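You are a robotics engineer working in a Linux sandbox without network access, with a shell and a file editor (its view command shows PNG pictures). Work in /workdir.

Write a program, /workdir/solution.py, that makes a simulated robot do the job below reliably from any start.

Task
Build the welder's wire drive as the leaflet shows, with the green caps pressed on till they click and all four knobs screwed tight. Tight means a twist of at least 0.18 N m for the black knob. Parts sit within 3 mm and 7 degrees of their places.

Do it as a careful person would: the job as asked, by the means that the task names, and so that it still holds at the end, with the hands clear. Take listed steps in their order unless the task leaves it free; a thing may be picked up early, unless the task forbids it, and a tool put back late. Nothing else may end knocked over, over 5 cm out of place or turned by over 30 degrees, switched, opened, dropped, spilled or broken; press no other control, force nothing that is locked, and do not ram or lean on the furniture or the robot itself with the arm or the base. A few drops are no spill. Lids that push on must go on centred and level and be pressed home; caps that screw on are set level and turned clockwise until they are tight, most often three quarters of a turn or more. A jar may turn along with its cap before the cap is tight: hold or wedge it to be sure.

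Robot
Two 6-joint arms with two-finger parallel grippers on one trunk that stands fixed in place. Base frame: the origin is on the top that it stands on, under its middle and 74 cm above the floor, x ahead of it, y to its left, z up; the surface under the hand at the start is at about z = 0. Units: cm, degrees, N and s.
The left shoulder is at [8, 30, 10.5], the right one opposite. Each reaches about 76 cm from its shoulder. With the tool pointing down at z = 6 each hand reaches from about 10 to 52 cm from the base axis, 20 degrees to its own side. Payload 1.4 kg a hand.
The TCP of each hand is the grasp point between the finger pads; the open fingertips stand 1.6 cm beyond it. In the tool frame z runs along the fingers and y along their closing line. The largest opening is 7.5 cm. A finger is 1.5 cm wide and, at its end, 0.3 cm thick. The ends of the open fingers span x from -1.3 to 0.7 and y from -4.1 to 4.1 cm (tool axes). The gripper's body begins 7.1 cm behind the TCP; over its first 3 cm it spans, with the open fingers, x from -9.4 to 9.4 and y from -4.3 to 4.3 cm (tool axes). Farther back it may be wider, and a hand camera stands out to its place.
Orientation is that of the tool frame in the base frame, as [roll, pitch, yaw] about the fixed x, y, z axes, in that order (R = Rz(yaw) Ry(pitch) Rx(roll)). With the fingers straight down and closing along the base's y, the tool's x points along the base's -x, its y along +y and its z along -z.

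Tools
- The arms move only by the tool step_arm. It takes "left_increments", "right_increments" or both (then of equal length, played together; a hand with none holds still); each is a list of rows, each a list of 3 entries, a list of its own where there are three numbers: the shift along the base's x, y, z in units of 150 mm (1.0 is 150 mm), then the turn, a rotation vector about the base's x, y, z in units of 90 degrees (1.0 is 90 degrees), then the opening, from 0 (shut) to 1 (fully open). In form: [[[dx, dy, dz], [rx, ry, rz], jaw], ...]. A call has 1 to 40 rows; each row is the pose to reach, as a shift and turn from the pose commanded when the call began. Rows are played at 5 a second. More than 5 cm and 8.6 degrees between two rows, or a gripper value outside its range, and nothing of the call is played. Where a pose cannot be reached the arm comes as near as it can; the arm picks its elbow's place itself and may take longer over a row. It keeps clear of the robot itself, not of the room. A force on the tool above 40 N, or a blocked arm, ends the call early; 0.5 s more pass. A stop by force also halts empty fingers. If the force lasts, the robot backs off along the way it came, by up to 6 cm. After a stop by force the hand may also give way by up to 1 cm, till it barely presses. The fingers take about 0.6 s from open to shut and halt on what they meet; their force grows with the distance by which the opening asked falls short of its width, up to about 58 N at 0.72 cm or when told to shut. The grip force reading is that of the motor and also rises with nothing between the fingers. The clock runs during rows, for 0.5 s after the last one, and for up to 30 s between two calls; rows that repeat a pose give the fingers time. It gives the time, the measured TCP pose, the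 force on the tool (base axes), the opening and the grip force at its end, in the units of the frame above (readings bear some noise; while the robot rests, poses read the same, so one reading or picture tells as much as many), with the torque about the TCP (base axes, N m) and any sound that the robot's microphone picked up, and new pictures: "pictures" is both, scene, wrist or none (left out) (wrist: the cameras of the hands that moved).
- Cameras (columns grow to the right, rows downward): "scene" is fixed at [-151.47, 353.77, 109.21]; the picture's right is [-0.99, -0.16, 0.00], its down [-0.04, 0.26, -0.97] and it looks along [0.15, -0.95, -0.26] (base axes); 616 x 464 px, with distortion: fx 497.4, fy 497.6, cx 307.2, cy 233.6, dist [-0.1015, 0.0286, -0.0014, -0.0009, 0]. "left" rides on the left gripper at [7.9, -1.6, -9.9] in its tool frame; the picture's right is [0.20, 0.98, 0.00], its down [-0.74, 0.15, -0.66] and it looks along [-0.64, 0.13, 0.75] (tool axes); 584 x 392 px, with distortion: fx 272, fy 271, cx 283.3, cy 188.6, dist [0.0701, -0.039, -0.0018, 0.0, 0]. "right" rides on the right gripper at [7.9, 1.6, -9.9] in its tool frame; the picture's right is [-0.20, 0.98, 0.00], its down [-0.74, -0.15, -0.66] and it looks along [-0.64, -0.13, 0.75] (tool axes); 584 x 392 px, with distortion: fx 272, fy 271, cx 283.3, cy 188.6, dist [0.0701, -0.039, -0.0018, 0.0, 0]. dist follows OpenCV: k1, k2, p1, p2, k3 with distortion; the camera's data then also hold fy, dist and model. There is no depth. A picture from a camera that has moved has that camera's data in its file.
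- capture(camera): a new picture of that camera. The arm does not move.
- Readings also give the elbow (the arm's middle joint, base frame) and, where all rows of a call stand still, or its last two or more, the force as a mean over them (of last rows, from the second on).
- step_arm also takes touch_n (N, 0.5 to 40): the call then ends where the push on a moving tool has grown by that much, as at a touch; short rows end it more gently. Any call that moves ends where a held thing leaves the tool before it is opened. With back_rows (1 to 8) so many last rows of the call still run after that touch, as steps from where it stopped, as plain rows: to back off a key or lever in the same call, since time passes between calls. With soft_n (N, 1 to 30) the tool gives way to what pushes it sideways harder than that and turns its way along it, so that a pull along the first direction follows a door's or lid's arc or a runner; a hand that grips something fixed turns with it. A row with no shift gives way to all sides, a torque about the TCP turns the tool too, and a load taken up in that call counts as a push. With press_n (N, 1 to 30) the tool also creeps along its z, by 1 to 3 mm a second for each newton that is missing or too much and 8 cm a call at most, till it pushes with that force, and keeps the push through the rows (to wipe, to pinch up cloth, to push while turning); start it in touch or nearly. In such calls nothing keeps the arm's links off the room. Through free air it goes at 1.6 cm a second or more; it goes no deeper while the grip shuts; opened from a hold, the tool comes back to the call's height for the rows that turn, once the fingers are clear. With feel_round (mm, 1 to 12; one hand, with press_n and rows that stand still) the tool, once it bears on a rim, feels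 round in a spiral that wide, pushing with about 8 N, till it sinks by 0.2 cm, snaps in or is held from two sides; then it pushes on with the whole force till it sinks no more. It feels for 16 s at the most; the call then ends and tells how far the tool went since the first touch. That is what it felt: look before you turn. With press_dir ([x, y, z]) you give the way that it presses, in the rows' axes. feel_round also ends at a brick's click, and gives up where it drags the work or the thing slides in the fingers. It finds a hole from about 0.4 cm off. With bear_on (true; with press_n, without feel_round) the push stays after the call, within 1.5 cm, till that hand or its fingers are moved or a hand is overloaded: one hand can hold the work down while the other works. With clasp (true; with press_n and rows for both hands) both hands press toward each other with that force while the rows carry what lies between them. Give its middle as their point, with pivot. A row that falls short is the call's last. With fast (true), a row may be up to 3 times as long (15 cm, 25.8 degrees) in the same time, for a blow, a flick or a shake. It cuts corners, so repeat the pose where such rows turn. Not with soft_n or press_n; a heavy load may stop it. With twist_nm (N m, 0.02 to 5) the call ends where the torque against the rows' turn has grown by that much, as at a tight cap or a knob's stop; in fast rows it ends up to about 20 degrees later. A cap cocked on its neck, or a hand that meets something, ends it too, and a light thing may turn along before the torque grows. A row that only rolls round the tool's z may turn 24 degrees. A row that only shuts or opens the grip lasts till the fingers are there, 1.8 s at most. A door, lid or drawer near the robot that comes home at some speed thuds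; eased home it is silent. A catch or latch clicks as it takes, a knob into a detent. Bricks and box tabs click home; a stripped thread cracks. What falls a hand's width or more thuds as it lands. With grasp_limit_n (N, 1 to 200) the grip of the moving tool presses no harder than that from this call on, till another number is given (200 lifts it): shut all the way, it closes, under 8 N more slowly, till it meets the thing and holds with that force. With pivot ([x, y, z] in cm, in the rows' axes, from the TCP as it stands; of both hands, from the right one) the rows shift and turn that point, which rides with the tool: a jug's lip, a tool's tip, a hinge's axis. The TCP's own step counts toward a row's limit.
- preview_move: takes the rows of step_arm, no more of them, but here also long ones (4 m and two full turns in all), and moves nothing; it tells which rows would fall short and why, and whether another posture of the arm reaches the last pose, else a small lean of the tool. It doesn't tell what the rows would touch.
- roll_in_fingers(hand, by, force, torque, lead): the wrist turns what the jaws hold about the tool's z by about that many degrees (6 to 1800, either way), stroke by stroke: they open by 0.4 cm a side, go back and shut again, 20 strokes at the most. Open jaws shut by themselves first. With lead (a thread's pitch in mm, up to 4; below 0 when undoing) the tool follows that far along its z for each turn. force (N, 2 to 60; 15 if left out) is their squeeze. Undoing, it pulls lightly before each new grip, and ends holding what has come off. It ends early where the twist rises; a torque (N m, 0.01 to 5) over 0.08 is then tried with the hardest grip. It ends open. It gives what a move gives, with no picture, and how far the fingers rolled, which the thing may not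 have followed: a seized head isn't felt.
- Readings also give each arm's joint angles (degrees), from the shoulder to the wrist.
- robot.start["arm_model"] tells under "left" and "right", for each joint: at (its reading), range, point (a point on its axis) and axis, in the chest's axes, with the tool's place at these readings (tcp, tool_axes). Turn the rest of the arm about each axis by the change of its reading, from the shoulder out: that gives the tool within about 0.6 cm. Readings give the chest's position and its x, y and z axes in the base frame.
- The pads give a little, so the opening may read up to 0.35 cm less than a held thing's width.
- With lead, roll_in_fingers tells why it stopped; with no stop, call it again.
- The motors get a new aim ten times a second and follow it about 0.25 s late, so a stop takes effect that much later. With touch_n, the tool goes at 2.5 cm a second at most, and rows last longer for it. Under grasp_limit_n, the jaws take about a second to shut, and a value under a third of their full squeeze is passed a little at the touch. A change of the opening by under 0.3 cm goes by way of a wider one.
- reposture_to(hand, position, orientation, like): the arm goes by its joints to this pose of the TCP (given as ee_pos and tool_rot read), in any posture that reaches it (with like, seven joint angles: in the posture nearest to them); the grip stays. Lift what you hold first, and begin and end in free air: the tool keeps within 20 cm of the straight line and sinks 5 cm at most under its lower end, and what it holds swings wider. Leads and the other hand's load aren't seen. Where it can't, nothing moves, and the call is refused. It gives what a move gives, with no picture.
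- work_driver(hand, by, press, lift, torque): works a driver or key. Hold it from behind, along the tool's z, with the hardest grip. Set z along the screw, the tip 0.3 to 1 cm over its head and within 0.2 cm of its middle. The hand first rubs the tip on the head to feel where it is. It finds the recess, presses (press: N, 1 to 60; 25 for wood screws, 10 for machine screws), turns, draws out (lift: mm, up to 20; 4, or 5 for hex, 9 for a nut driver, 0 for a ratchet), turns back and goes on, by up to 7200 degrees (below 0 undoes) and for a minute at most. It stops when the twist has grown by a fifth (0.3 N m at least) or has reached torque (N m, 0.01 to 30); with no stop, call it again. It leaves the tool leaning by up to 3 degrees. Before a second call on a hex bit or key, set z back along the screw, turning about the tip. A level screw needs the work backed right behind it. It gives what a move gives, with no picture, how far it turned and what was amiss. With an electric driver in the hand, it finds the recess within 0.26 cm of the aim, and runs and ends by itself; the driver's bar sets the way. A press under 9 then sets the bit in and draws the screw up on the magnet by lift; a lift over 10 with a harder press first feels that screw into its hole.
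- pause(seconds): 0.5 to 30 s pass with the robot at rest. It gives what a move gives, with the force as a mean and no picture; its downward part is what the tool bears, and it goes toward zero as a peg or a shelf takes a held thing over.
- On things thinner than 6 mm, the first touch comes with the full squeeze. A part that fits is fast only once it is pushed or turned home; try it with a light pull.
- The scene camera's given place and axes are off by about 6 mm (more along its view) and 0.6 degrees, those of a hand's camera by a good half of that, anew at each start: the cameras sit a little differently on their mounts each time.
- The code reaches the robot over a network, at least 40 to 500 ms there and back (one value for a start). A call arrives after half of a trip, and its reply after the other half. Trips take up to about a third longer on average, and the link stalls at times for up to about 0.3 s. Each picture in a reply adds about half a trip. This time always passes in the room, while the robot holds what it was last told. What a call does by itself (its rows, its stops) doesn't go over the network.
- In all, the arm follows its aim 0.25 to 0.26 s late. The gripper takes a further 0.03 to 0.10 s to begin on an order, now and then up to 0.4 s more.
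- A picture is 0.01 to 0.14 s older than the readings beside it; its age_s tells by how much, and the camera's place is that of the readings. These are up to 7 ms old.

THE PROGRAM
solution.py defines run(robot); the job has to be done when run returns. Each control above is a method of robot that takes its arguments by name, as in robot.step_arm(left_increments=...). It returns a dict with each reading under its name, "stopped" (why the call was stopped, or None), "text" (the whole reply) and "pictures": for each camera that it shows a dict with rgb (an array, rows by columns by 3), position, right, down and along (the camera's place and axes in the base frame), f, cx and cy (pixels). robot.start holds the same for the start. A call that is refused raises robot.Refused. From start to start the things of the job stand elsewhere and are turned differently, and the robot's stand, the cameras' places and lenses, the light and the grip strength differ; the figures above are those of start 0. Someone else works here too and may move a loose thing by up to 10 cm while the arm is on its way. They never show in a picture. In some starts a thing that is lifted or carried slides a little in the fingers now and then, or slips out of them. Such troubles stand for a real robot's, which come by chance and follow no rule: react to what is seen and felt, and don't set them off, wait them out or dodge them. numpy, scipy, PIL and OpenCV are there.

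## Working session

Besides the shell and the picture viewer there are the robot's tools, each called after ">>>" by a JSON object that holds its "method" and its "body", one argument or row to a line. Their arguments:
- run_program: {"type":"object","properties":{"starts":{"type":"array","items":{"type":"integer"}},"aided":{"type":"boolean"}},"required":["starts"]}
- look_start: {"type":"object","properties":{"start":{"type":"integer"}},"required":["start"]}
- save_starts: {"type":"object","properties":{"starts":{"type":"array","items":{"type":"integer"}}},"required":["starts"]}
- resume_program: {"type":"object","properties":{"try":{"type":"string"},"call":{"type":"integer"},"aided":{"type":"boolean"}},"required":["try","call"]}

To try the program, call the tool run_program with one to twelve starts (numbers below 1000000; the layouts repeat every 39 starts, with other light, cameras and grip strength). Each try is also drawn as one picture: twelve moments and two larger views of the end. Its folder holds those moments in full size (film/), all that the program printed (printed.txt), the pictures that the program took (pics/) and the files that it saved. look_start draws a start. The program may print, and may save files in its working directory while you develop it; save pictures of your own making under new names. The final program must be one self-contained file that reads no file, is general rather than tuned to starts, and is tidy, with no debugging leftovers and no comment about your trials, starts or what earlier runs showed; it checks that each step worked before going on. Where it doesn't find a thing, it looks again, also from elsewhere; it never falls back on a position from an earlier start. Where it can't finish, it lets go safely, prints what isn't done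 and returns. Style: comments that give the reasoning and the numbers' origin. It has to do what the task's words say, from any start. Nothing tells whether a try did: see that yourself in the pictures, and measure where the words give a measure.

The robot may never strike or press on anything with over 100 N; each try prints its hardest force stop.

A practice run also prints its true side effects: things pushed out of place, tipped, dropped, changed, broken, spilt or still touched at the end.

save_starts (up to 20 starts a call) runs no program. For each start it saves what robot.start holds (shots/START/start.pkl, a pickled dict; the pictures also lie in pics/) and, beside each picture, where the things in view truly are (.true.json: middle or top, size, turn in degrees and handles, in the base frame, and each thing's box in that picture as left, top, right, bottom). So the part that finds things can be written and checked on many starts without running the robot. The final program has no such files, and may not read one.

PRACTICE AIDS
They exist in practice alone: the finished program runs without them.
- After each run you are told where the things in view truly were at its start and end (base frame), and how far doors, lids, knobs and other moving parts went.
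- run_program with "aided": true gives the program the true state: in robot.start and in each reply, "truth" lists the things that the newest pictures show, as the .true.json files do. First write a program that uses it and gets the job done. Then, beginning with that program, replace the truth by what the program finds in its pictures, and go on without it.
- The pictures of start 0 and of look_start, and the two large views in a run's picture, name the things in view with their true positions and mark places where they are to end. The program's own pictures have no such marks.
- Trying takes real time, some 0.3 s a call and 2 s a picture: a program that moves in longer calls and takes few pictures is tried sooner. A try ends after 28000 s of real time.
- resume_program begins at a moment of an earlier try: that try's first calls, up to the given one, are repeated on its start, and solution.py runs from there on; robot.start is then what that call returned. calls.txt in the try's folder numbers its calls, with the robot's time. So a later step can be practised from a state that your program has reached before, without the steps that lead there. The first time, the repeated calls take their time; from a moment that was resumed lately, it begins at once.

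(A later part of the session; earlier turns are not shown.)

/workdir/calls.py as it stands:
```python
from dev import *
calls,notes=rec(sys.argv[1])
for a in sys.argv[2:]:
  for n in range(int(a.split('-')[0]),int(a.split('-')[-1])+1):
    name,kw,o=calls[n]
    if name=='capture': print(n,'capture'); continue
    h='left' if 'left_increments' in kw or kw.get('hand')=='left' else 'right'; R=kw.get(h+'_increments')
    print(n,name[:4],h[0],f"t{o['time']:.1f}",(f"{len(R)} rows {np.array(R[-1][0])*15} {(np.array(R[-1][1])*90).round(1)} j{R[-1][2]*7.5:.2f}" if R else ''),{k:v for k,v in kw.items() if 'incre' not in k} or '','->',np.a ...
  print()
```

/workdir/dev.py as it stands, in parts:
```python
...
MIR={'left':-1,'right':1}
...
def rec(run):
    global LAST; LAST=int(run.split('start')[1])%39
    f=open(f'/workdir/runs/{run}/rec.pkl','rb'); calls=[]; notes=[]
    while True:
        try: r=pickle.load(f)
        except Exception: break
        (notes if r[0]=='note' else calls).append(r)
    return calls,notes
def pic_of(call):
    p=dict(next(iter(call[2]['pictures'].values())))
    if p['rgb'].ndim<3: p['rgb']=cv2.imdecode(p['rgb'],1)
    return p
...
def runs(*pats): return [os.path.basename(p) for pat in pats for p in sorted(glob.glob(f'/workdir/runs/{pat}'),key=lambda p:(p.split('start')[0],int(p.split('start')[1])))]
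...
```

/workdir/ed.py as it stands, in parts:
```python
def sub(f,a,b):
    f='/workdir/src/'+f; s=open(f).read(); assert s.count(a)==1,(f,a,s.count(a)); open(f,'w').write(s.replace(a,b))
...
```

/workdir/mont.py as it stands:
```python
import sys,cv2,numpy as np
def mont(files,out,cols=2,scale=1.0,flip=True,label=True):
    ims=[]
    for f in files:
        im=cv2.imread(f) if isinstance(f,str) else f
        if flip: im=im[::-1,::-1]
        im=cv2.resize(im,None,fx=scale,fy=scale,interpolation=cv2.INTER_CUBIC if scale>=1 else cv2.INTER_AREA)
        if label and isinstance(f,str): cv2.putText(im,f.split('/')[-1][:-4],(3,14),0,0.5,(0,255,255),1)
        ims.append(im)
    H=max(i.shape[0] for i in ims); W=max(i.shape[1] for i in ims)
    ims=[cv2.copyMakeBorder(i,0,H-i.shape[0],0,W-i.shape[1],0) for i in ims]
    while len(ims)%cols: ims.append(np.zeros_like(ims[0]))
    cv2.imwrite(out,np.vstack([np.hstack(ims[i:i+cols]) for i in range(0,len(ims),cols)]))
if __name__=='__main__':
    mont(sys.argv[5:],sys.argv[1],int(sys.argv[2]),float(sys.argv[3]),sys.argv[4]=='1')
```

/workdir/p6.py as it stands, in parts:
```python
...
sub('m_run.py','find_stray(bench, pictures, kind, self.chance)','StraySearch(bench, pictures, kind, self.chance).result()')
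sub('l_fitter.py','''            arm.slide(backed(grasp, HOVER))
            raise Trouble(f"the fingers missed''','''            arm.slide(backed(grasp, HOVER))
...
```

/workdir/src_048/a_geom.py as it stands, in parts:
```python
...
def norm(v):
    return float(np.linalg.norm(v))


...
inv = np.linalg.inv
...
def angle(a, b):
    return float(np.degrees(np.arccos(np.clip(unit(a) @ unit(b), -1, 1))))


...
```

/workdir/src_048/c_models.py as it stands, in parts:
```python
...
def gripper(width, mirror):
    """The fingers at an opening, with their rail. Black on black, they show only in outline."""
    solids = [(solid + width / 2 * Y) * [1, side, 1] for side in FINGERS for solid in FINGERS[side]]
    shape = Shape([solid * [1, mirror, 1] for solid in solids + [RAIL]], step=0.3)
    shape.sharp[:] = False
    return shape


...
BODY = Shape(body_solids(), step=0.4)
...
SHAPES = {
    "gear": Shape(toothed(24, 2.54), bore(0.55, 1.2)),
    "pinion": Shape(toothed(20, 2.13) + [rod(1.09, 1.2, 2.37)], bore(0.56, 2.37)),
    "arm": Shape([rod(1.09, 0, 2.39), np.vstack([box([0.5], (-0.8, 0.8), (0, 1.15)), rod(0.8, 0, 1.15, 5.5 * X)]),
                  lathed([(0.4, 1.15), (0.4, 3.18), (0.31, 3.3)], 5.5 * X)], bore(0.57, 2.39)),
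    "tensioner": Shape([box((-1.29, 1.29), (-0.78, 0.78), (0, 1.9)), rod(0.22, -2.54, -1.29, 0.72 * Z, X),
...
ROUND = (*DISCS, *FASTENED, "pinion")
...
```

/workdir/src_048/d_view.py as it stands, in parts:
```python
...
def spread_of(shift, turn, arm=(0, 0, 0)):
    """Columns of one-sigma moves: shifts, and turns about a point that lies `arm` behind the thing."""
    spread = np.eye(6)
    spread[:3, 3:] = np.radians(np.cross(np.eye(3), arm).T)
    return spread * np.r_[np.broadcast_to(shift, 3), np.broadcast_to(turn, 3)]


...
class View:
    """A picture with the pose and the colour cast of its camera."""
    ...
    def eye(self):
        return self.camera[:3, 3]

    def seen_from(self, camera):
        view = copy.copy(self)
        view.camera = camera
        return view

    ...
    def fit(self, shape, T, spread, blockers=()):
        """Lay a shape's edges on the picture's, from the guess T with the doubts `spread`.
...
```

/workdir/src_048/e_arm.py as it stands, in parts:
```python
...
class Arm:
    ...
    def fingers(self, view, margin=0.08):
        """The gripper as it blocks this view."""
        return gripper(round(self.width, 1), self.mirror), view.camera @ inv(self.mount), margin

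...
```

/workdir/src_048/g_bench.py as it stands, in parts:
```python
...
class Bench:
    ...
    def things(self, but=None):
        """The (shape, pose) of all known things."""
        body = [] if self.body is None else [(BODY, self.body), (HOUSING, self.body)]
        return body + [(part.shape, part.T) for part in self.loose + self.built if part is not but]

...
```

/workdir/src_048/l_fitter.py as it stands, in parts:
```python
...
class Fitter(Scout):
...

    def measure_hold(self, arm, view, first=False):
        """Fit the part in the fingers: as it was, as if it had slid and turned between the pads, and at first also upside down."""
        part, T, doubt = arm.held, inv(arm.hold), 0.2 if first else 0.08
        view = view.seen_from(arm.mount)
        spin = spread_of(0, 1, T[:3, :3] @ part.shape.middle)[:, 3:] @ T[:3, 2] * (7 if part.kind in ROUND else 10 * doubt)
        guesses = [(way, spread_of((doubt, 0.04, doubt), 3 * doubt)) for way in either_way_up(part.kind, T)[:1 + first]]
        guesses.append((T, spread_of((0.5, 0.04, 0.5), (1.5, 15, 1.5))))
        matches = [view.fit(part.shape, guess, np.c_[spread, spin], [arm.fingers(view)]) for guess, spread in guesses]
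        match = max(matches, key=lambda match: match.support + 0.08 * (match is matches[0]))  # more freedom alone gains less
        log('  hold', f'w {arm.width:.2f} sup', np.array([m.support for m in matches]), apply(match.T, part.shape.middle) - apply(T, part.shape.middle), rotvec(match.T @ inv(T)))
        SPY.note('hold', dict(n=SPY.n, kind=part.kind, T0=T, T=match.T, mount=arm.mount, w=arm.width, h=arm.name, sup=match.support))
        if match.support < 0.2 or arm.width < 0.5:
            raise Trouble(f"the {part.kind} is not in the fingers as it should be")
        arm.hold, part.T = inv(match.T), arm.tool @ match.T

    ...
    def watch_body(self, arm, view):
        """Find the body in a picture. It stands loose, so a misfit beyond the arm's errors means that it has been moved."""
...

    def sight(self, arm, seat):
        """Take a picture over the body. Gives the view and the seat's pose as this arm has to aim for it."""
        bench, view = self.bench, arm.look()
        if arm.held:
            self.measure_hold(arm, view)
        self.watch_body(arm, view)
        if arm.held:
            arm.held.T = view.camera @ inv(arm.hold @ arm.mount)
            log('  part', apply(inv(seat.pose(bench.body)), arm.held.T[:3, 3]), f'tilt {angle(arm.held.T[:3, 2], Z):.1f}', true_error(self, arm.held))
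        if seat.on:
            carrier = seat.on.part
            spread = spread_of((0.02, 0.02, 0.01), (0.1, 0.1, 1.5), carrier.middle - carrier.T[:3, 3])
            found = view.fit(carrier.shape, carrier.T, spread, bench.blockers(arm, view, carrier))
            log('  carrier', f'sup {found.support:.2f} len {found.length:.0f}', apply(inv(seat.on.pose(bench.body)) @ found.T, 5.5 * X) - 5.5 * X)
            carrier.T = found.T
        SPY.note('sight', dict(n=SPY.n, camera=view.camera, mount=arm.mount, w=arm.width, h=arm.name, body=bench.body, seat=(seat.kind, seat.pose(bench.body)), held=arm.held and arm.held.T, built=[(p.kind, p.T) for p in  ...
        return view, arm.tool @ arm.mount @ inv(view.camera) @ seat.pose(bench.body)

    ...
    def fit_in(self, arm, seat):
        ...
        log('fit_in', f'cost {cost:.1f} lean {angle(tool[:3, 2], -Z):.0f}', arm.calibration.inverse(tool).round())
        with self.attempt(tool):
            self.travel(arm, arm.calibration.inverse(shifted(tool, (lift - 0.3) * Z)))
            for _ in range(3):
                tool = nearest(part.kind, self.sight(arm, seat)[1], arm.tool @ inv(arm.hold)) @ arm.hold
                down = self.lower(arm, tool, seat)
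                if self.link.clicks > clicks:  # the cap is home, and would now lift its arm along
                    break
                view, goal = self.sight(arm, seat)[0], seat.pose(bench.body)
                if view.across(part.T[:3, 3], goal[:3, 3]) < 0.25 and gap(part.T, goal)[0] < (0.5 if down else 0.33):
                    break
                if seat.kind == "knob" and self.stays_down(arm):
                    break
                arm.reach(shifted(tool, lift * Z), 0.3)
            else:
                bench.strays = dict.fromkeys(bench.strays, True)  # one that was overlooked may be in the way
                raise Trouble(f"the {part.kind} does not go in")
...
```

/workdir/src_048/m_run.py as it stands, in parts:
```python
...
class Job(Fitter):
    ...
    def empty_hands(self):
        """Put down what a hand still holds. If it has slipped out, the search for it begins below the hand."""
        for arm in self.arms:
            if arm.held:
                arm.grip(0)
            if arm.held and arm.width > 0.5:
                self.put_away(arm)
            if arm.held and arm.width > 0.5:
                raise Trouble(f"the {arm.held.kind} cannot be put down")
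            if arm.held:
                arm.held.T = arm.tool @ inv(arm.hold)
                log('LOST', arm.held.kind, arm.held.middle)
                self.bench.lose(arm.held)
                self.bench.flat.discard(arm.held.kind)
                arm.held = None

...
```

```bash
cd /workdir && show(){ awk -v a=$2 -v b=$3 '$1>=a && $1<=b' runs/048_start$1/log.txt | grep -v "rub\|  body\|STATE" | cut -d' ' -f1,4- | cut -c1-150; }; show 205 200 210; show 207 156 167; show 211 46 57; echo; show 211 300 378 | head -40
```

```text
203 approach arm [ 52.7  -34.59   0.93] 2 right cost 19.6 lean 30 score 10.1 [0.49 0.48] True 
206   at grasp [-0.04 -0.02 -0.08]
209   hold w 0.00 sup [0.14 0.14] [-0.34  0.03 -0.4 ] [ 0.84 -0.01 -0.46]
209 TROUBLE the arm is not in the fingers as it should be
210    >> stopped in row 1 (right hand): the held thing left the tool; the commanded pose is now the measured one | 
210 LOST arm [ 51.1  -34.79   4.73]
210 search arm
156 approach arm [ 46.54 -57.9    2.53] 0 right cost 5.6 lean 22 score 14.3 [0.22 0.07] False 
163   at grasp [-0.03  0.05 -0.06]
166   hold w 0.00 sup [0.19 0.22] [0.3  0.07 0.2 ] [0.62 0.16 1.63]
166 TROUBLE the arm is not in the fingers as it should be
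167    >> stopped in row 1 (right hand): the held thing left the tool; the commanded pose is now the measured one | 
167 LOST arm [ 45.26 -57.91   5.71]
167 search arm
47 SURVEY ['right', 'left'] [] 20 21
49 approach pinion [29.42 24.98  1.16] 0 left cost 5.9 lean 15 score 16.0 [0.06 0.12] True 
53   at grasp [ 0.08 -0.04  0.07]
55    >> stopped in row 5 (left hand): the held thing left the tool; the commanded pose is now the measured one | 
56   hold w 0.00 sup [0.02 0.02] [-0.33 -0.04 -0.33] [-0.91 -0.07 -3.51]
56 TROUBLE the pinion is not in the fingers as it should be
57 LOST pinion [28.83 24.84  5.63]
57 search pinion

304   at grasp [ 0.01 -0.09  0.03]
307   hold w 1.12 sup [0.61 0.61] [-0.2   0.03 -0.06] [-0.59 -0.22 -1.22]
307 fit_in cost 2.7 lean 15 [ 55.  38.  59.  70.  81. -38.]
309   hold w 1.12 sup [0.66 0.68] [ 0.   -0.01  0.03] [ 0.09 -0.08  0.36]
309   part [ 0.06 -0.16  2.25] tilt 0.2 
314   above [ 0.05 -0.03  1.03]
315   down -0.17 [ 0.03 -0.01  0.05] [1.3, -2.8, 0.2]
316   down -0.40 [ 0.04 -0.04 -0.03] [1.0, -3.1, 1.8]
317   hold w 1.12 sup [0.5  0.54] [ 0.01  0.01 -0.01] [-0.11 -0.05 -0.31]
317   part [ 0.04  0.04 -0.04] tilt 0.5 
322   RESULT yellow sup 0.62 off 0.04 turn 2.0 
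325 approach orange [ 49.74 -16.56   1.32] 0 right cost 3.7 lean 8 score 11.8 [0.17 1.74] False 
331   at grasp [ 0.11 -0.03  0.04]
334   hold w 1.12 sup [0.64 0.66] [-0.19 -0.04  0.11] [-0.15  0.13 -0.41]
334 fit_in cost 0.7 lean 8 [ 36.   2. 107.  61.  85. -50.]
336   hold w 1.12 sup [0.56 0.57] [0.   0.02 0.02] [-0.04 -0.06 -0.04]
336   part [-0.32  0.07  2.13] tilt 0.7 
340   above [-0.01 -0.04  1.06]
341   down -0.14 [-0.01  0.13 -0.04] [0.7, 0.6, 2.4]
342   down -0.40 [-0.01  0.13 -0.07] [0.0, -1.0, 4.4]
343   hold w 1.12 sup [0.3  0.43] [-0.11 -0.03 -0.07] [  0.92 -10.83   0.31]
343   part [ 0.48 -0.06  0.02] tilt 11.2 
345   hold w 1.12 sup [0.4  0.56] [ 0.17  0.02 -0.03] [-0.95  9.98  0.99]
345   part [-0.06  0.21  1.83] tilt 0.9 
349   above [ 0.04 -0.03  1.04]
350   down -0.16 [0.04 0.04 0.06] [0.5, 0.2, 0.0]
351   down -0.40 [0.05 0.03 0.01] [2.9, 1.8, 2.9]
352   hold w 1.12 sup [0.28 0.37] [ 0.46  0.03 -0.43] [1.63 7.93 1.05]
352   part [-0.64 -0.06  0.37] tilt 8.1 
354   hold w 1.12 sup [0.35 0.5 ] [-0.11  0.05  0.06] [-4.05 -3.6  -0.35]
354   part [-0.59  0.21  1.94] tilt 5.6 
358   above [0.01 0.04 1.04]
359   down -0.16 [0.01 0.06 0.88] [0.3, 0.0, 8.5]
376   hold w 1.12 sup [0.42 0.44] [-0.01 -0.02 -0.02] [-0.12  0.02 -0.58]
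376   part [0.09 0.22 1.06] tilt 3.9 
377 TROUBLE the orange does not go in
```

```bash
cd /workdir && show(){ awk -v a=$2 -v b=$3 '$1>=a && $1<=b' runs/048_start$1/log.txt | grep -v "rub\|  body\|STATE" | cut -d' ' -f1,4- | cut -c1-150; }; python calls.py 048_start207 163-165 | cut -c1-200;python calls.py 048_start205 206-208 | cut -c1-200; python calls.py 048_start211 53-55 | cut -c1-200; show 214 330 640 | grep -v "down\|above" | tail -52; cat see.py
```

```text
163 step r t279.5 2 rows [ 0.11 -0.04  0.18] [-0.1 -0.3  0. ] j3.70  -> [ 48.46 -57.52   3.38] [-178.1   21.8 -170.7] w 3.66 0.1 F [1.5, -1.6, -0.3] [-0.03, 0.04, 0.0] 
164 step r t281.2 1 rows [0. 0. 0.] [ 0.  0. -0.] j0.00 {'grasp_limit_n': 40} -> [ 48.47 -57.5    3.67] [-178.1   21.8 -170.7] w 2.11 33.1 F [-0.8, 0.3, 0.6] [-0.01, -0.01, 0.05] 
165 step r t283.2 4 rows [-1.4  -0.25  3.46] [0.2 1.4 0. ] j0.00  -> [ 47.27 -57.55   6.86] [-178.6   20.6 -170.5] w 0.0 42.4 F [7.6, -6.2, 1.5] [0.07, 0.02, 0.04] 

206 step r t380.9 2 rows [ 0.18 -0.1  -0.12] [-0.3 -0.2 -0.6] j2.35  -> [ 52.36 -39.37   2.47] [ 176.4   32.5 -173.8] w 2.38 0.0 F [-1.3, 0.6, -0.2] [-0.02, 0.02, 0.02] 
207 step r t382.3 1 rows [0. 0. 0.] [ 0.  0. -0.] j0.00 {'grasp_limit_n': 40} -> [ 52.51 -39.41   2.43] [ 176.7   32.7 -174. ] w 0.66 47.4 F [0.3, 1.0, 1.2] [0.01, 0.03, 0.0] 
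208 step r t383.9 5 rows [-1.66 -0.22  4.18] [0.3 0.3 0.6] j0.00  -> [ 50.9  -39.54   6.18] [ 176.4   32.2 -173.6] w 0.0 0.1 F [-4.3, 1.3, -1.8] [-0.04, -0.06, -0.08] 

53 step l t159.4 2 rows [ 0.07 -0.07  0.16] [-0.1 -0.3 -0.1] j3.70  -> [23.69 24.54  3.2 ] [ 179.1   13.9 -167.2] w 3.72 0.0 F [-0.5, -0.2, -0.6] [0.04, -0.03, -0.02] 
54 step l t161.4 1 rows [0. 0. 0.] [ 0. -0. -0.] j0.00 {'grasp_limit_n': 40} -> [23.71 24.49  3.18] [ 179.2   13.9 -167.3] w 2.11 33.9 F [-0.6, 0.3, -0.5] [0.01, 0.01, -0.03] 
55 step l t164.1 5 rows [-0.8  -0.07  4.46] [0.2 0.1 0. ] j0.00  -> [23.1  24.42  7.67] [ 179.2   14.1 -167.1] w 0.0 43.2 F [0.1, -0.5, -0.5] [0.03, 0.01, -0.02] stopped in row 5 (left hand): the held

502   hold w 1.12 sup [0.57 0.64] [ 0.04 -0.01 -0.15] [ 0.04 -0.31  0.46]
504   hold w 1.12 sup [0.57 0.57] [-0.02 -0.03  0.03] [ 0.02 -0.07 -0.09]
514 approach orange [12.03 -5.87  1.32] 0 left cost 4.9 lean 15 score 14.7 [0.27 0.88] False 
519   at grasp [0.09 0.   0.02]
522   hold w 1.12 sup [0.56 0.56] [-0.07  0.03  0.07] [ 0.08 -0.16  0.19]
522 fit_in cost 1.9 lean 15 [ 53.  32.  69.  67.  79. -36.]
524   hold w 1.12 sup [0.54 0.56] [ 0.04 -0.01 -0.01] [ 0.11 -0.01  0.26]
524   part [0.08 0.22 2.19] tilt 0.7 
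531   hold w 1.12 sup [0.36 0.48] [-0.03  0.01 -0.42] [ -1.79 -14.1   -0.32]
531   part [-0.28 -0.08  0.35] tilt 14.3 
533   hold w 1.12 sup [0.33 0.59] [ 0.04 -0.    0.39] [ 1.65 11.5   0.66]
533   part [-0.04 -0.02  2.02] tilt 2.7 
539   hold w 1.12 sup [0.34 0.52] [-0.33  0.04  0.17] [-1.39 -7.97  0.43]
539   part [-0.62 -0.11 -0.13] tilt 8.2 
541   hold w 1.12 sup [0.38 0.56] [ 0.25 -0.03 -0.05] [ 1.45  8.32 -0.25]
541   part [-0.17 -0.01  1.93] tilt 0.4 
548   hold w 1.12 sup [0.38 0.48] [ 0.03  0.   -0.44] [ -1.76 -10.92  -1.07]
548   part [-0.34 -0.06  0.28] tilt 11.4 
549 TROUBLE the orange does not go in
552   hold w 1.12 sup [0.32 0.59] [-0.04 -0.01  0.43] [ 1.21 12.56 -0.01]
561 approach orange [28.24 49.68  1.4 ] 0 left cost 10.2 lean 15 score 15.2 [ 0.71 12.42] False 
564 approach orange [28.2  49.88  1.34] 0 left cost 10.2 lean 15 score 16.0 [0.21 3.36] False 
567   at grasp [-0.02  0.02  0.02]
570   hold w 1.12 sup [0.66 0.66] [-0.03  0.05 -0.15] [-0.08 -0.52  0.21]
570 fit_in cost 7.7 lean 14 [ 53.  33.  69.  67.  79. -36.]
572   hold w 1.12 sup [0.53 0.55] [ 0.02 -0.   -0.01] [ 0.07 -0.02  0.27]
572   part [0.12 0.02 2.14] tilt 0.4 
578   hold w 1.12 sup [0.39 0.5 ] [ 0.01 -0.   -0.35] [ -1.26 -11.25  -0.55]
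578   part [-0.31 -0.07  0.32] tilt 11.9 
580   hold w 1.12 sup [0.38 0.57] [ 0.07 -0.01  0.23] [0.82 8.76 0.17]
580   part [0.07 0.03 1.92] tilt 2.6 
585   hold w 1.12 sup [0.37 0.46] [ 0.26 -0.07 -0.26] [0.9  6.09 0.5 ]
585   part [0.32 0.1  0.23] tilt 6.4 
590   RESULT orange sup 0.52 off 0.06 turn 2.3 
593 approach steel [ 32.69 -20.24   1.49] 0 right cost 4.3 lean 8 score 11.0 [0.16 0.59] False 
597   at grasp [-0.01  0.    0.02]
600   hold w 3.60 sup [0.67 0.67] [-0.01 -0.01 -0.17] [-0.25 -0.83 -1.23]
600 fit_in cost 1.4 lean 7 [40. 12. 97. 64. 91. 30.]
602   hold w 3.60 sup [0.55 0.55] [-0. -0.  0.] [ 0.   -0.11  0.36]
602   part [ 0.21 -0.11  3.66] tilt 0.7 
609   hold w 3.60 sup [0.46 0.47] [ 0.02  0.   -0.03] [ 0.22 -0.07  1.99]
609   part [-0.05  0.02  0.07] tilt 0.4 
614   RESULT steel sup 0.54 off 0.04 turn 1.3 
617 approach steel [25.92 14.51  1.42] 0 left cost 5.2 lean 8 score 11.4 [0.1  5.49] False 
620   at grasp [-0.06  0.04  0.02]
623   hold w 3.60 sup [0.64 0.66] [ 0.    0.01 -0.18] [-0.59 -0.31  2.04]
623 fit_in cost 2.2 lean 8 [  62.   23.   86.   71.   96. -101.]
625   hold w 3.60 sup [0.48 0.49] [-0.02  0.03  0.  ] [-0.34  0.04  3.34]
625   part [-0.25  0.11  3.6 ] tilt 0.8 
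633   hold w 3.60 sup [0.5  0.51] [-0.01  0.01 -0.02] [ 0.65  0.1  -4.83]
633   part [0.07 0.02 0.1 ] tilt 0.5 
638   RESULT steel sup 0.55 off 0.02 turn 2.2 
"""see.py run n1 n2 ... : pictures (nearest at/after call n) with overlays; z suffix zooms on the fingertips"""
from dev import *
run=sys.argv[1]; calls,notes=rec(run); ims=[]; zoom=False
for a in sys.argv[2:]:
    if a=='z': zoom=True; continue
    ns=range(int(a.split('-')[0]),int(a.split('-')[-1])+1) if '-' in a else [next(i for i in range(int(a),len(calls)) if calls[i][0]=='capture')]
    for n in ns:
        if n>=len(calls) or calls[n][0]!='capture': continue
        p=pic_of(calls[n]); N={t:d for _,t,d in notes if isinstance(d,dict) and d.get('n')==n}; items=[]; cam=np.eye(4)
        if 'sight' in N:
            d=N['sight']; cam=d['camera']; B=[(SHAPES[k],T,-.03) for k,T in d['built']]+[(gripper(round(d['w'],1),MIR[d['h']]),cam@inv(d['mount']),0)]
            if d['held'] is not None: items.append((SHAPES[d['seat'][0]],d['held'],B[-1:],(255,0,255))); B.append((SHAPES[d['seat'][0]],d['held'],0))
            else: items.append((SHAPES[d['seat'][0]],d['seat'][1],B,(0,255,255)))
            items.append((BODY,d['body'],B,(0,255,0)))
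        elif 'notice' in N:
            d=N['notice']; cam=d['camera']; items=[(SHAPES[x[0]],x[1],[],(255,0,255)) for x in d['loose']]+[(SHAPES[x[0]],x[1],[],(0,255,255)) for x in d['built']]
        elif 'hold' in N:
            d=N['hold']; cam=d['mount']; items=[(SHAPES[d['kind']],d['T'],[(gripper(round(d['w'],1),MIR[d['h']]),np.eye(4),0)],(255,0,255))]
        if os.environ.get('RAW'): items=[]
        im=draw(View(p,cam),p['rgb'],items,2 if zoom else 1,(170,50,400,270) if zoom else None,.8); cv2.putText(im,str(n),(3,16),0,.6,(0,255,255),2); ims.append(im)
if os.path.exists('pics/m.png'): os.remove('pics/m.png')
mont(ims,'pics/m.png',min(4 if zoom else 3,len(ims)),1,False)
```

```bash
cd /workdir && python see.py 048_start214 z 524 531 539 548 && cp pics/m.png pics/a.png && python see.py 048_start211 z 336 343 352 354 && python mont.py pics/m.png 1 1 0 pics/a.png pics/m.png
```

```text
(no output)
```

View /workdir/pics/m.png

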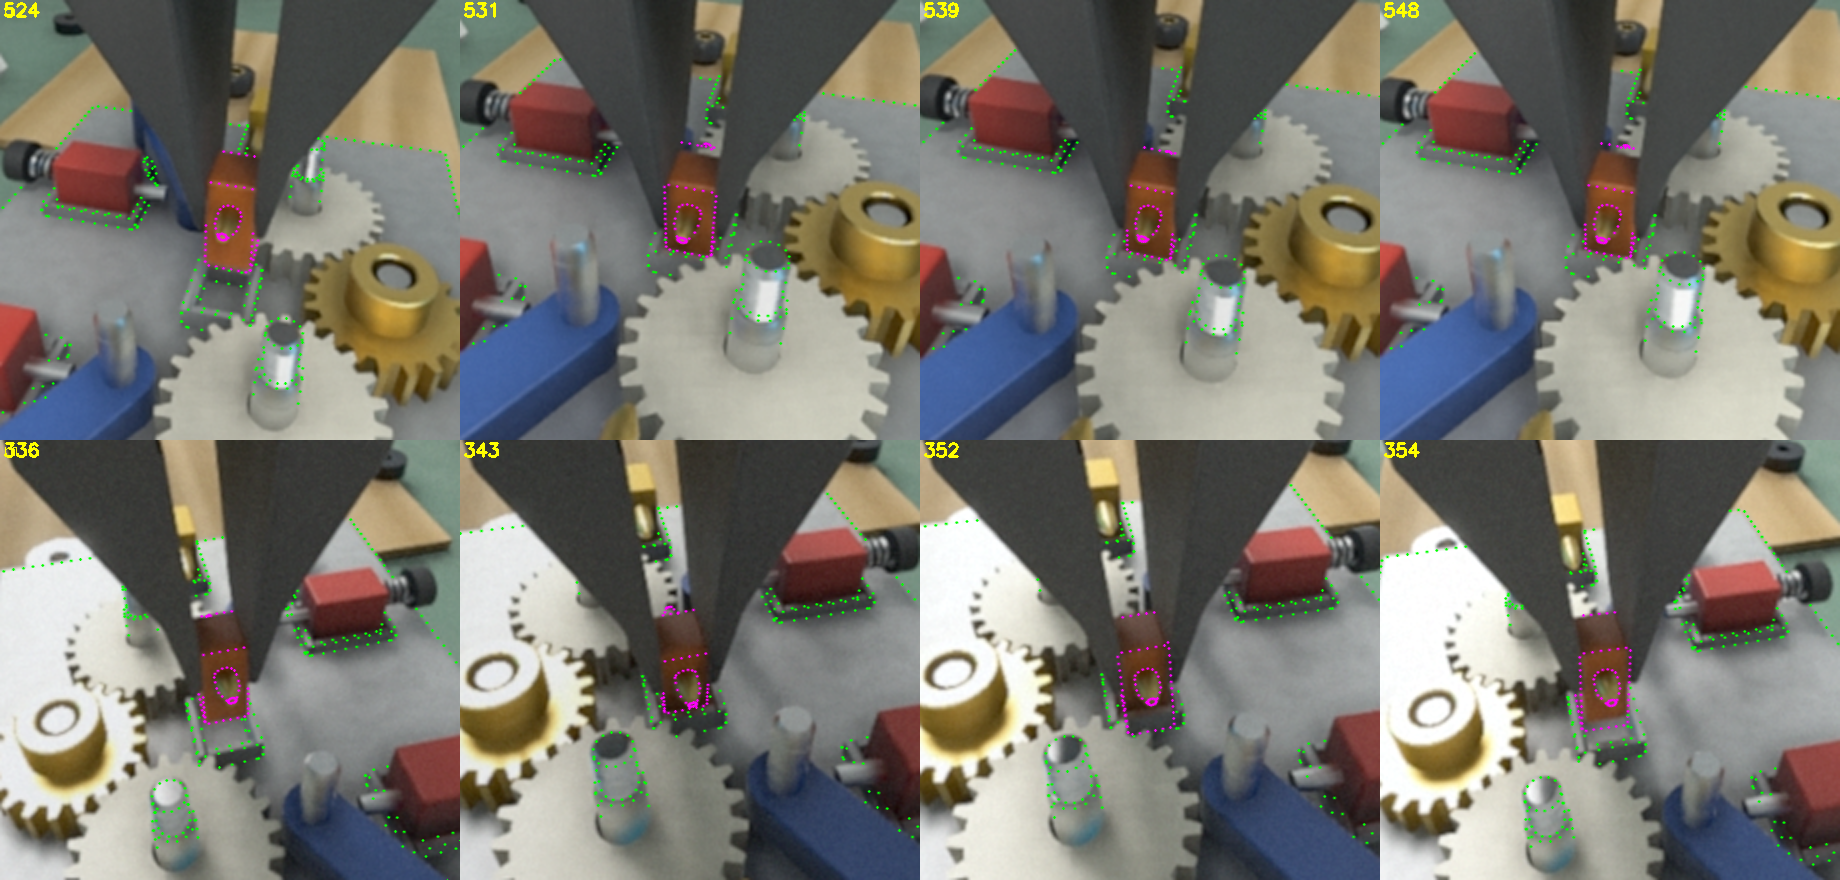

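```bash
cd /workdir && cat > t93.py <<'E'
from dev import *
import collections
S=collections.defaultdict(list)
for run in runs(*sys.argv[1:]):
    calls,notes=rec(run); H={d['n']:d for _,t,d in notes if t=='hold'}
    for _,t,d in notes:
        if t!='sight' or d['n'] not in H: continue
        h=H[d['n']]; k=h['kind']; T=h['T0']; view=View(pic_of(calls[d['n']]),h['mount']); F=(gripper(round(h['w'],1),MIR[h['h']]),np.eye(4),.08); to=h['mount']@inv(d['camera'])
        B=[(BODY,to@d['body'],-.05)]+[(SHAPES[kk],to@TT,-.05) for kk,TT in d['built']]
        spin = spread_of(0, 1, T[:3, :3] @ SHAPES[k].middle)[:, 3:] @ T[:3, 2] * (7 if k in ROUND else .8); row=[]
        for bl in [F],[F]+B:
            t0=time.time(); M=[view.fit(SHAPES[k],T,np.c_[sp,spin],bl) for sp in (spread_of((.08,.04,.08),.24),spread_of((0.5, 0.04, 0.5), (1.5, 15, 1.5)))]
            m=max(M,key=lambda m:m.support+.08*(m is M[0])); P=inv(d['seat'][1])@inv(to)@m.T
            row+=[m is M[1],M[0].support,norm(P[:2,3]),P[2,3],angle(P[:3,2],Z),time.time()-t0]
        low=row[3]<.6
        S[k,low].append(row)
        if row[0]!=row[6] : print(run[9:],d['n'],k,np.array(row))
for k in sorted(S):
    if k[1]: print(k,len(S[k]),np.mean(S[k],0))
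E
python t93.py '048_start21*' '048_start199' | tail -50
```

```text
211 287 yellow [0.   0.38 0.04 0.02 0.3  0.02 1.   0.37 0.31 0.3  5.47 0.02]
211 343 orange [ 1.    0.3   0.49  0.02 11.25  0.02  0.    0.36  0.1  -0.07  0.56  0.02]
211 352 orange [1.   0.28 0.65 0.37 8.07 0.02 0.   0.33 0.08 0.03 0.05 0.02]
211 554 roller [ 0.    0.46  0.16 -0.02  0.27  0.02  1.    0.46  0.24  0.29  4.96  0.03]
213 331 steel [ 0.    0.42  0.06 -0.03  0.5   0.03  1.    0.43  0.25 -0.32  0.42  0.04]
214 454 orange [1.   0.4  0.51 0.26 5.48 0.03 0.   0.44 0.04 0.03 0.83 0.03]
214 482 orange [1.   0.38 0.4  0.31 4.82 0.02 0.   0.45 0.03 0.12 0.07 0.02]
214 531 orange [ 1.    0.36  0.29  0.35 14.26  0.02  0.    0.45  0.03 -0.1   0.17  0.02]
214 539 orange [ 1.    0.34  0.63 -0.13  8.17  0.02  0.    0.44  0.07 -0.04  0.17  0.02]
214 548 orange [ 1.    0.38  0.34  0.28 11.45  0.02  0.    0.46  0.2  -0.16  0.54  0.02]
214 578 orange [ 1.    0.39  0.31  0.32 11.86  0.02  0.    0.46  0.11 -0.05  0.63  0.02]
214 585 orange [1.   0.37 0.34 0.23 6.42 0.02 0.   0.45 0.14 0.01 0.28 0.02]
217 231 tensioner [0.   0.43 0.05 0.06 0.43 0.03 1.   0.51 0.05 0.03 2.38 0.03]
217 392 orange [1.   0.34 0.6  0.32 7.25 0.03 0.   0.42 0.06 0.01 0.37 0.04]
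('arm', np.True_) 14 [0.   0.51 0.07 0.03 0.48 0.04 0.   0.53 0.07 0.03 0.49 0.04]
('cap', np.True_) 6 [ 0.    0.61  0.16 -0.04  0.51  0.01  0.    0.61  0.16 -0.04  0.51  0.02]
('gear', np.True_) 14 [0.   0.47 0.08 0.06 0.32 0.07 0.   0.53 0.08 0.06 0.32 0.07]
('knob', np.True_) 33 [0.   0.61 0.13 0.12 0.89 0.03 0.   0.61 0.13 0.12 0.89 0.04]
('orange', np.True_) 17 [0.65 0.37 0.3  0.17 5.62 0.02 0.06 0.43 0.08 0.03 0.61 0.02]
('pinion', np.True_) 7 [0.   0.54 0.06 0.05 0.28 0.06 0.   0.54 0.06 0.05 0.28 0.06]
('roller', np.True_) 14 [ 0.    0.43  0.12 -0.    0.39  0.02  0.07  0.53  0.12  0.02  0.74  0.03]
('steel', np.True_) 16 [0.   0.48 0.07 0.11 0.68 0.03 0.06 0.49 0.08 0.09 0.67 0.04]
('tensioner', np.True_) 14 [0.   0.47 0.07 0.05 0.28 0.02 0.07 0.54 0.06 0.05 0.42 0.02]
('yellow', np.True_) 15 [ 0.    0.48  0.09 -0.    0.54  0.02  0.07  0.51  0.11  0.02  0.88  0.02]
```

```bash
cd /workdir && sed -i 's/m=max(M,key=lambda m:m.support+.08\*(m is M\[0\]))/m=max(M,key=lambda m:m.support*(min(m.length\/M[0].length,1) if len(bl)>1 else 1)+.08*(m is M[0]))/; s/if row\[0\]!=row\[6\] :/if (row[0] or row[6]) and (k!="orange" or row[6]):/' t93.py && python t93.py '048*' | tail -60
```

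```text
199 383 steel [ 1.    0.26  0.18  1.39 19.31  0.04  1.    0.26  0.2   1.38 19.62  0.05]
200 317 orange [0.   0.42 0.04 0.06 0.16 0.03 1.   0.45 0.33 0.16 5.51 0.04]
205 413 orange [ 0.    0.4   0.19 -0.1   0.85  0.03  1.    0.43  0.33  0.27  4.33  0.04]
207 374 orange [ 0.    0.43  0.04 -0.09  0.28  0.03  1.    0.53  0.24  0.02  3.77  0.04]
211 287 yellow [0.   0.38 0.04 0.02 0.3  0.02 1.   0.37 0.31 0.3  5.47 0.03]
211 345 orange [1.   0.4  0.22 1.83 0.91 0.02 1.   0.4  0.22 1.83 0.91 0.02]
211 354 orange [1.   0.35 0.63 1.94 5.61 0.02 1.   0.35 0.63 1.94 5.61 0.03]
211 398 orange [1.   0.46 0.38 2.14 0.76 0.03 1.   0.46 0.38 2.14 0.76 0.04]
211 554 roller [ 0.    0.46  0.16 -0.02  0.27  0.03  1.    0.46  0.24  0.29  4.96  0.04]
214 472 orange [1.   0.39 0.03 0.56 4.61 0.03 1.   0.38 0.04 0.57 4.64 0.03]
214 533 orange [1.   0.33 0.04 2.02 2.72 0.03 1.   0.33 0.04 2.02 2.72 0.03]
214 541 orange [1.   0.38 0.17 1.93 0.38 0.03 1.   0.38 0.17 1.93 0.38 0.03]
214 580 orange [1.   0.38 0.08 1.92 2.62 0.02 1.   0.38 0.08 1.92 2.62 0.03]
217 394 orange [1.   0.38 0.22 1.96 1.09 0.02 1.   0.38 0.22 1.96 1.09 0.04]
('arm', np.True_) 24 [0.   0.51 0.08 0.01 0.45 0.05 0.   0.54 0.08 0.01 0.45 0.06]
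('cap', np.True_) 10 [ 0.    0.61  0.14 -0.03  0.43  0.02  0.    0.61  0.14 -0.03  0.43  0.03]
('gear', np.True_) 24 [0.   0.48 0.07 0.06 0.46 0.08 0.   0.55 0.07 0.06 0.45 0.09]
('knob', np.True_) 54 [0.   0.63 0.12 0.11 0.76 0.04 0.   0.63 0.12 0.11 0.76 0.06]
('orange', np.True_) 22 [0.5  0.38 0.25 0.12 4.45 0.02 0.18 0.43 0.12 0.04 1.13 0.03]
('pinion', np.True_) 12 [0.   0.55 0.06 0.05 0.3  0.07 0.   0.55 0.06 0.05 0.3  0.08]
('roller', np.True_) 24 [ 0.    0.43  0.11 -0.01  0.43  0.03  0.04  0.54  0.11 -0.    0.63  0.04]
('steel', np.True_) 26 [0.   0.49 0.07 0.07 0.6  0.04 0.   0.5  0.07 0.07 0.6  0.05]
('tensioner', np.True_) 24 [0.   0.48 0.08 0.04 0.35 0.03 0.   0.55 0.07 0.04 0.35 0.03]
('yellow', np.True_) 25 [ 0.    0.49  0.08 -0.01  0.5   0.02  0.04  0.52  0.09  0.01  0.69  0.03]
```

```bash
cd /workdir && sed -i 's/time.time()-t0\]/M[1].support-M[0].support]/; s/\*(min(m.length\/M\[0\].length,1) if len(bl)>1 else 1)//; s/if (row\[0\] or row\[6\]) and (k!="orange" or row\[6\]):/if row[6] and row[9]<1.5:/' t93.py && python t93.py '048*' '040*' | grep -v True_
```

```text
199 383 steel [ 1.    0.26  0.18  1.39 19.31  0.19  1.    0.26  0.2   1.38 19.62  0.19]
200 317 orange [0.   0.42 0.04 0.06 0.16 0.04 1.   0.45 0.33 0.16 5.51 0.08]
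205 413 orange [ 0.    0.4   0.19 -0.1   0.85  0.04  1.    0.43  0.33  0.27  4.33  0.11]
205 460 steel [ 0.    0.39  0.05  0.04  0.69  0.05  1.    0.4   0.59  1.07 33.5   0.11]
207 374 orange [ 0.    0.43  0.04 -0.09  0.28  0.08  1.    0.53  0.24  0.02  3.77  0.08]
211 287 yellow [0.   0.38 0.04 0.02 0.3  0.04 1.   0.37 0.31 0.3  5.47 0.09]
211 554 roller [ 0.    0.46  0.16 -0.02  0.27  0.06  1.    0.46  0.24  0.29  4.96  0.08]
213 331 steel [ 0.    0.42  0.06 -0.03  0.5   0.05  1.    0.43  0.25 -0.32  0.42  0.09]
214 472 orange [1.   0.39 0.03 0.56 4.61 0.12 1.   0.38 0.04 0.57 4.64 0.13]
217 231 tensioner [0.   0.43 0.05 0.06 0.43 0.04 1.   0.51 0.05 0.03 2.38 0.09]
156 841 knob [1.   0.2  0.26 1.46 1.92 0.52 1.   0.2  0.26 1.46 1.92 0.52]
158 432 steel [ 0.    0.43  0.01  0.02  0.54  0.05  1.    0.44  0.28 -0.27  0.81  0.1 ]
163 492 steel [ 0.    0.32  0.08  0.02  0.62  0.04  1.    0.34  0.35 -0.26  3.62  0.13]
165 327 orange [1.   0.33 0.08 0.56 4.26 0.1  1.   0.33 0.08 0.56 4.26 0.1 ]
165 535 steel [ 0.    0.48  0.07  0.12  1.21  0.05  1.    0.49  0.42 -0.37  2.68  0.1 ]
167 341 steel [ 0.    0.42  0.08 -0.03  0.27  0.02  1.    0.43  0.33 -0.27  0.87  0.08]
171 413 steel [ 0.    0.46  0.06  0.    0.39  0.03  1.    0.47  0.33 -0.3   0.66  0.08]
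```

```bash
cd /workdir && python - <<'E'
from ed import *
sub('l_fitter.py','def measure_hold(self, arm, view, first=False):','def measure_hold(self, arm, view, first=False, lowered=False):')
sub('l_fitter.py','''        view = view.seen_from(arm.mount)
        spin =''','''        around = [(shape, arm.mount @ inv(view.camera) @ at, -0.05) for shape, at in self.bench.things() if lowered]
        view = view.seen_from(arm.mount)
        spin =''')
sub('l_fitter.py','np.c_[spread, spin], [arm.fingers(view)]) for','np.c_[spread, spin], [arm.fingers(view), *around]) for')
sub('l_fitter.py','''        match = max(matches, key=lambda match: match.support + 0.08 * (match is matches[0]))  # more freedom alone gains less
''','''        lead = 0.14 if lowered else 0.08  # what more freedom alone can gain, among the edges of a seat or in the open
        match = max(matches, key=lambda match: match.support + lead * (match is matches[0]))
''')
sub('l_fitter.py','def sight(self, arm, seat):','def sight(self, arm, seat, lowered=False):')
sub('l_fitter.py','''            self.measure_hold(arm, view)
        self.watch_body(arm, view)
        if arm.held:
''','''            arm.held.T = arm.tool @ inv(arm.hold)
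        self.watch_body(arm, view)
        if arm.held:
            self.measure_hold(arm, view, lowered=lowered)
''')
sub('l_fitter.py','view, goal = self.sight(arm, seat)[0]','view, goal = self.sight(arm, seat, lowered=True)[0]')
E
show(){ awk -v a=$2 -v b=$3 '$1>=a && $1<=b' runs/048_start$1/log.txt | grep -v "rub\|STATE" | cut -d' ' -f1,4- | cut -c1-130; }; show 199 345 440 | grep -v "body\|above"| tail -32; echo;  show 214 720 826 | grep -v "body\|above" | tail -32; echo; show 211 505 524
```

```text
346 approach steel [29.16  5.22  0.51] 0 right cost 4.6 lean 0 score 10.2 [0.53 2.48] False 
350   at grasp [-0.06 -0.01 -0.01]
353   hold w 3.59 sup [0.59 0.6 ] [-0.23 -0.07  0.12] [-0.3  -0.51  0.91]
353 fit_in cost 1.1 lean 1 [  8. -10. 120.  68.  91. -85.]
355   hold w 3.59 sup [0.56 0.57] [-0.02 -0.02  0.04] [-0.03 -0.14  2.66]
355   part [0.08 0.09 3.53] tilt 0.7 
358   down 1.61 [0.03 0.   2.11] [1.0, -0.7, 3.4]
359   down 0.41 [ 0.06 -0.2   1.68] [1.9, 0.8, 9.4]
364   felt [0.05 0.09 1.09] [2.5, 4.7, 3.3] [ 2.06 -1.41  0.79]
366   down -0.11 [0.08 0.33 0.86] [2.1, 1.6, 9.4]
383   hold w 3.52 sup [0.26 0.45] [ 0.3  -0.02 -0.47] [  0.54 -19.6    8.86]
383   part [0.1  0.15 1.39] tilt 19.3 
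385   hold w 3.52 sup [0.51 0.5 ] [-0.03  0.04  0.02] [ 0.34  0.05 -0.93]
385   part [ 0.   -0.28  4.09] tilt 19.0 
389   down 1.67 [-0.04 -0.03  1.81] [-0.2, 0.3, -0.1]
390   down 0.47 [-0.02  0.    0.56] [0.5, -0.1, -0.9]
391   down -0.40 [0.07 0.04 0.3 ] [1.1, 2.7, 5.6]
408   hold w 3.52 sup [0.51 0.52] [ 0.13  0.06 -0.11] [-1.34 -0.33  3.7 ]
408   part [-0.05 -0.04  0.42] tilt 3.0 
410   hold w 3.52 sup [0.5  0.53] [ 0.03  0.02 -0.03] [-0.67 -0.1   1.79]
410   part [ 0.09 -0.02  3.62] tilt 0.5 
415   down 1.56 [ 0.   -0.    1.78] [0.1, -0.4, 0.4]
416   down 0.36 [ 0.07 -0.02  1.26] [1.0, 2.7, 6.2]
419   felt [ 0.03 -0.08  0.5 ] [-2.6, 2.3, -0.8] [0.82 0.27 0.09]
421   down -0.40 [0.07 0.05 0.4 ] [0.2, 2.3, 6.0]
438   hold w 3.52 sup [0.54 0.55] [ 0.   -0.01 -0.04] [ 0.22 -0.18 -0.62]
438   part [-0.06 -0.06  0.49] tilt 2.1 
439 TROUBLE the steel does not go in

727 fit_in cost 1.4 lean 8 [  56.   19.   87.   70.   95. -104.]
729   hold w 1.50 sup [0.54 0.54] [ 0.  0. -0.] [-0.01 -0.01 -0.  ]
729   part [-0.03 -0.13  2.28] tilt 0.9 
729   carrier sup 0.61 len 437 [-0.07 -0.05  0.02]
732    >> None | heard: snap
732   down 0.06 [ 0.08 -0.01  0.03] [-0.6, -0.2, 1.1]
733   down -0.40 [ 0.05 -0.01 -0.04] [0.9, 0.5, 5.0]
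739   carrier sup 0.64 len 364 [-0.04 -0.26  0.01]
739   RESULT cap sup 0.61 off 0.08 turn 1.2 
741 approach knob [ 35.11 -27.63   1.82] 0 right cost 2.9 lean 7 score 15.5 [0.11 3.81] False 
746   at grasp [-0.04 -0.06  0.03]
749   hold w 2.52 sup [0.73 0.29 0.73] [-0.   -0.01 -0.09] [-0.15 -0.03 -0.11]
749 fit_in cost 0.6 lean 7 [41. 12. 93. 67. 89. 15.]
751   hold w 2.52 sup [0.71 0.71] [ 0.01  0.   -0.01] [-0.08  0.01 -0.82]
751   part [-0.36  0.18  1.76] tilt 0.9 
754   down -0.40 [-0.04 -0.06  0.56] [0.0, 0.4, 10.4]
771   hold w 2.52 sup [0.73 0.73] [ 0. -0. -0.] [0.14 0.   1.08]
771   part [-0.09  0.12  0.67] tilt 3.7 
772   pull 0.78 [0.1, -0.1, -0.3]
775   hold w 2.52 sup [0.73 0.73] [ 0.01  0.   -0.01] [-0.18  0.02 -1.49]
775   part [-0.06  0.    1.94] tilt 1.4 
780   down -0.40 [-0.04 -0.11  0.64] [2.1, 2.4, 6.3]
797   hold w 2.52 sup [0.68 0.68] [-0.01  0.    0.01] [ 0.08 -0.01  0.32]
797   part [-0.26  0.08  0.37] tilt 3.0 
798   pull 0.84 [-0.1, 1.6, -0.5]
801   hold w 2.52 sup [0.71 0.71] [ 0.02 -0.    0.01] [-0.03  0.05  0.08]
801   part [ 0.12 -0.01  1.69] tilt 0.6 
805   down -0.40 [-0.08  0.05  0.59] [1.1, 0.5, 8.5]
822   hold w 2.52 sup [0.7  0.71] [-0.01  0.    0.01] [0.04 0.06 0.44]
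822   part [-0.23  0.29  0.64] tilt 2.8 
823   pull 0.89 [1.9, 0.3, -0.5]
825 TROUBLE the knob does not go in

505 approach roller [52.73  6.95  1.39] 0 right cost 6.0 lean 22 score 13.6 [0.37 3.43] False 
518   at grasp [-0.06  0.04 -0.21]
521   hold w 2.88 sup [0.76 0.78] [ 0.02 -0.02 -0.08] [-0.25  1.21  0.13]
521 fit_in cost 2.0 lean 24 [ 41.  -1. 111.  47. 107.  44.]
523   hold w 2.88 sup [0.65 0.66] [ 0.01  0.   -0.  ] [-0.24  0.08 -0.71]
523   body sup 0.30 [-9.39 -0.01  0.09] [-0.25 -0.3   0.94]
523 TROUBLE the body does not show as it should
```

```bash
cd /workdir && python see.py 048_start214 z 751 771 797 822 && cp pics/m.png pics/a.png && RAW=1 python see.py 048_start211 523 && python mont.py pics/m.png 1 1 0 pics/a.png pics/m.png; awk '$1>=752 && $1<=771' runs/048_start214/log.txt | cut -d' ' -f1,4- | cut -c1-130;  awk '$1>=826 && $1<=870' runs/048_start214/log.txt | cut -d' ' -f1,4- | cut -c1-130 | grep -v "stroke\|STATE"
```

```text
753   above [ 0.01 -0.04  0.97]
754   down -0.40 [-0.04 -0.06  0.56] [0.0, 0.4, 10.4]
755     rub 0.60 0.09 [ 0.09 -0.1   0.04] [ 0.26 -0.1  -0.07] [-1.6, -1.8, 2.4]
756     rub 0.64 0.17 [-0.14  0.09  0.07] [ 0.14 -1.6   0.05] [3.5, 0.3, 4.9]
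757     rub 0.65 0.20 [ 0.09 -0.18  0.04] [ 1.15 -0.69  0.03] [-1.7, -0.1, 2.9]
758     rub 0.65 0.22 [-0.13  0.2   0.05] [-0.16 -1.4   0.12] [-1.4, -2.7, -0.4]
759     rub 0.65 0.08 [ 0.01 -0.08  0.07] [ 1.16 -1.47 -0.  ] [0.7, 1.3, 3.0]
760     rub 0.72 0.23 [0.07 0.25 0.05] [ 0.11 -0.28  0.2 ] [-2.2, -2.2, 2.8]
761     rub 0.73 -0.02 [-0.05  0.15  0.09] [ 1.51 -2.31  0.11] [1.9, 1.0, 4.0]
762     rub 0.87 0.31 [ 0.31 -0.02  0.06] [ 0.65 -0.25 -0.03] [-2.2, -0.5, 1.1]
763     rub 0.85 0.27 [-0.17  0.27  0.09] [ 0.45 -2.34  0.06] [1.7, 0.8, 3.7]
764     rub 0.86 0.45 [ 0.31 -0.33  0.05] [ 1.75 -1.07 -0.  ] [-1.9, 0.3, 0.2]
765     rub 0.79 0.29 [-0.05  0.29  0.06] [-0.1  -1.81  0.11] [-0.6, -1.7, 1.5]
766     rub 0.80 0.05 [ 0.1  -0.08  0.09] [ 1.88 -1.92 -0.11] [0.6, 2.6, 3.5]
767     rub 0.94 0.21 [0.06 0.22 0.04] [ 0.11 -0.28  0.2 ] [-1.5, -2.9, 1.4]
768     rub 1.01 0.11 [-0.14  0.05  0.1 ] [ 1.91 -3.01  0.14] [5.2, 2.7, 3.9]
769     rub 1.14 0.42 [ 0.42 -0.1   0.04] [ 0.6  -0.15 -0.03] [-1.5, -1.2, 1.5]
770     rub 1.13 0.40 [-0.31  0.28  0.06] [ 0.47 -2.89  0.03] [0.9, -2.2, 2.1]
771   hold w 2.52 sup [0.73 0.73] [ 0. -0. -0.] [0.14 0.   1.08]
771   body sup 0.50 [ 0.09  0.07 -0.08] [0.33 0.48 0.19]
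771   part [-0.09  0.12  0.67] tilt 3.7 
828   hold w 2.52 sup [0.73 0.73] [ 0.01 -0.   -0.01] [0.1  0.07 1.04]
831   set down [15.97  6.13  0.09] [-0.04  0.12  0.09] [2.1, 4.5, 2.1]
837 approach knob [16.06  6.07  0.91] 0 right cost 3.1 lean 8 score 18.1 [0.13 0.7 ] False 
842   at grasp [ 0.05 -0.04  0.05]
845   hold w 2.55 sup [0.73 0.3  0.73] [ 0.06 -0.01 -0.06] [-0.19  0.17  0.04]
845 fit_in cost 0.7 lean 8 [28. 17. 87. 68. 88.  3.]
847   hold w 2.55 sup [0.73 0.73] [-0.   -0.    0.01] [-0.09  0.02 -0.39]
847   body sup 0.50 [-0.03 -0.08  0.14] [-0.26  0.47 -0.19]
847   part [-0.    0.04  1.89] tilt 1.5 
851   above [ 0.01 -0.05  0.93]
852   down -0.40 [ 0.06  0.04 -0.06] [-2.3, -1.7, 2.0]
853   hold w 2.55 sup [0.67 0.67] [ 0.01  0.01 -0.01] [ 0.22 -0.03  1.65]
853   body sup 0.51 [-0.02 -0.11  0.1 ] [-0.4   0.4  -0.15]
853   part [ 0.02  0.06 -0.04] tilt 0.3 
858   body sup 0.52 [-0.09  0.01  0.13] [-0.21  0.54  0.15]
858   RESULT knob sup 0.69 off 0.06 turn 1.0 
858 tighten right 240 lean 0
860   body sup 0.53 [-0.04 -0.02  0.06] [-0.51 -0.27  0.18]
```

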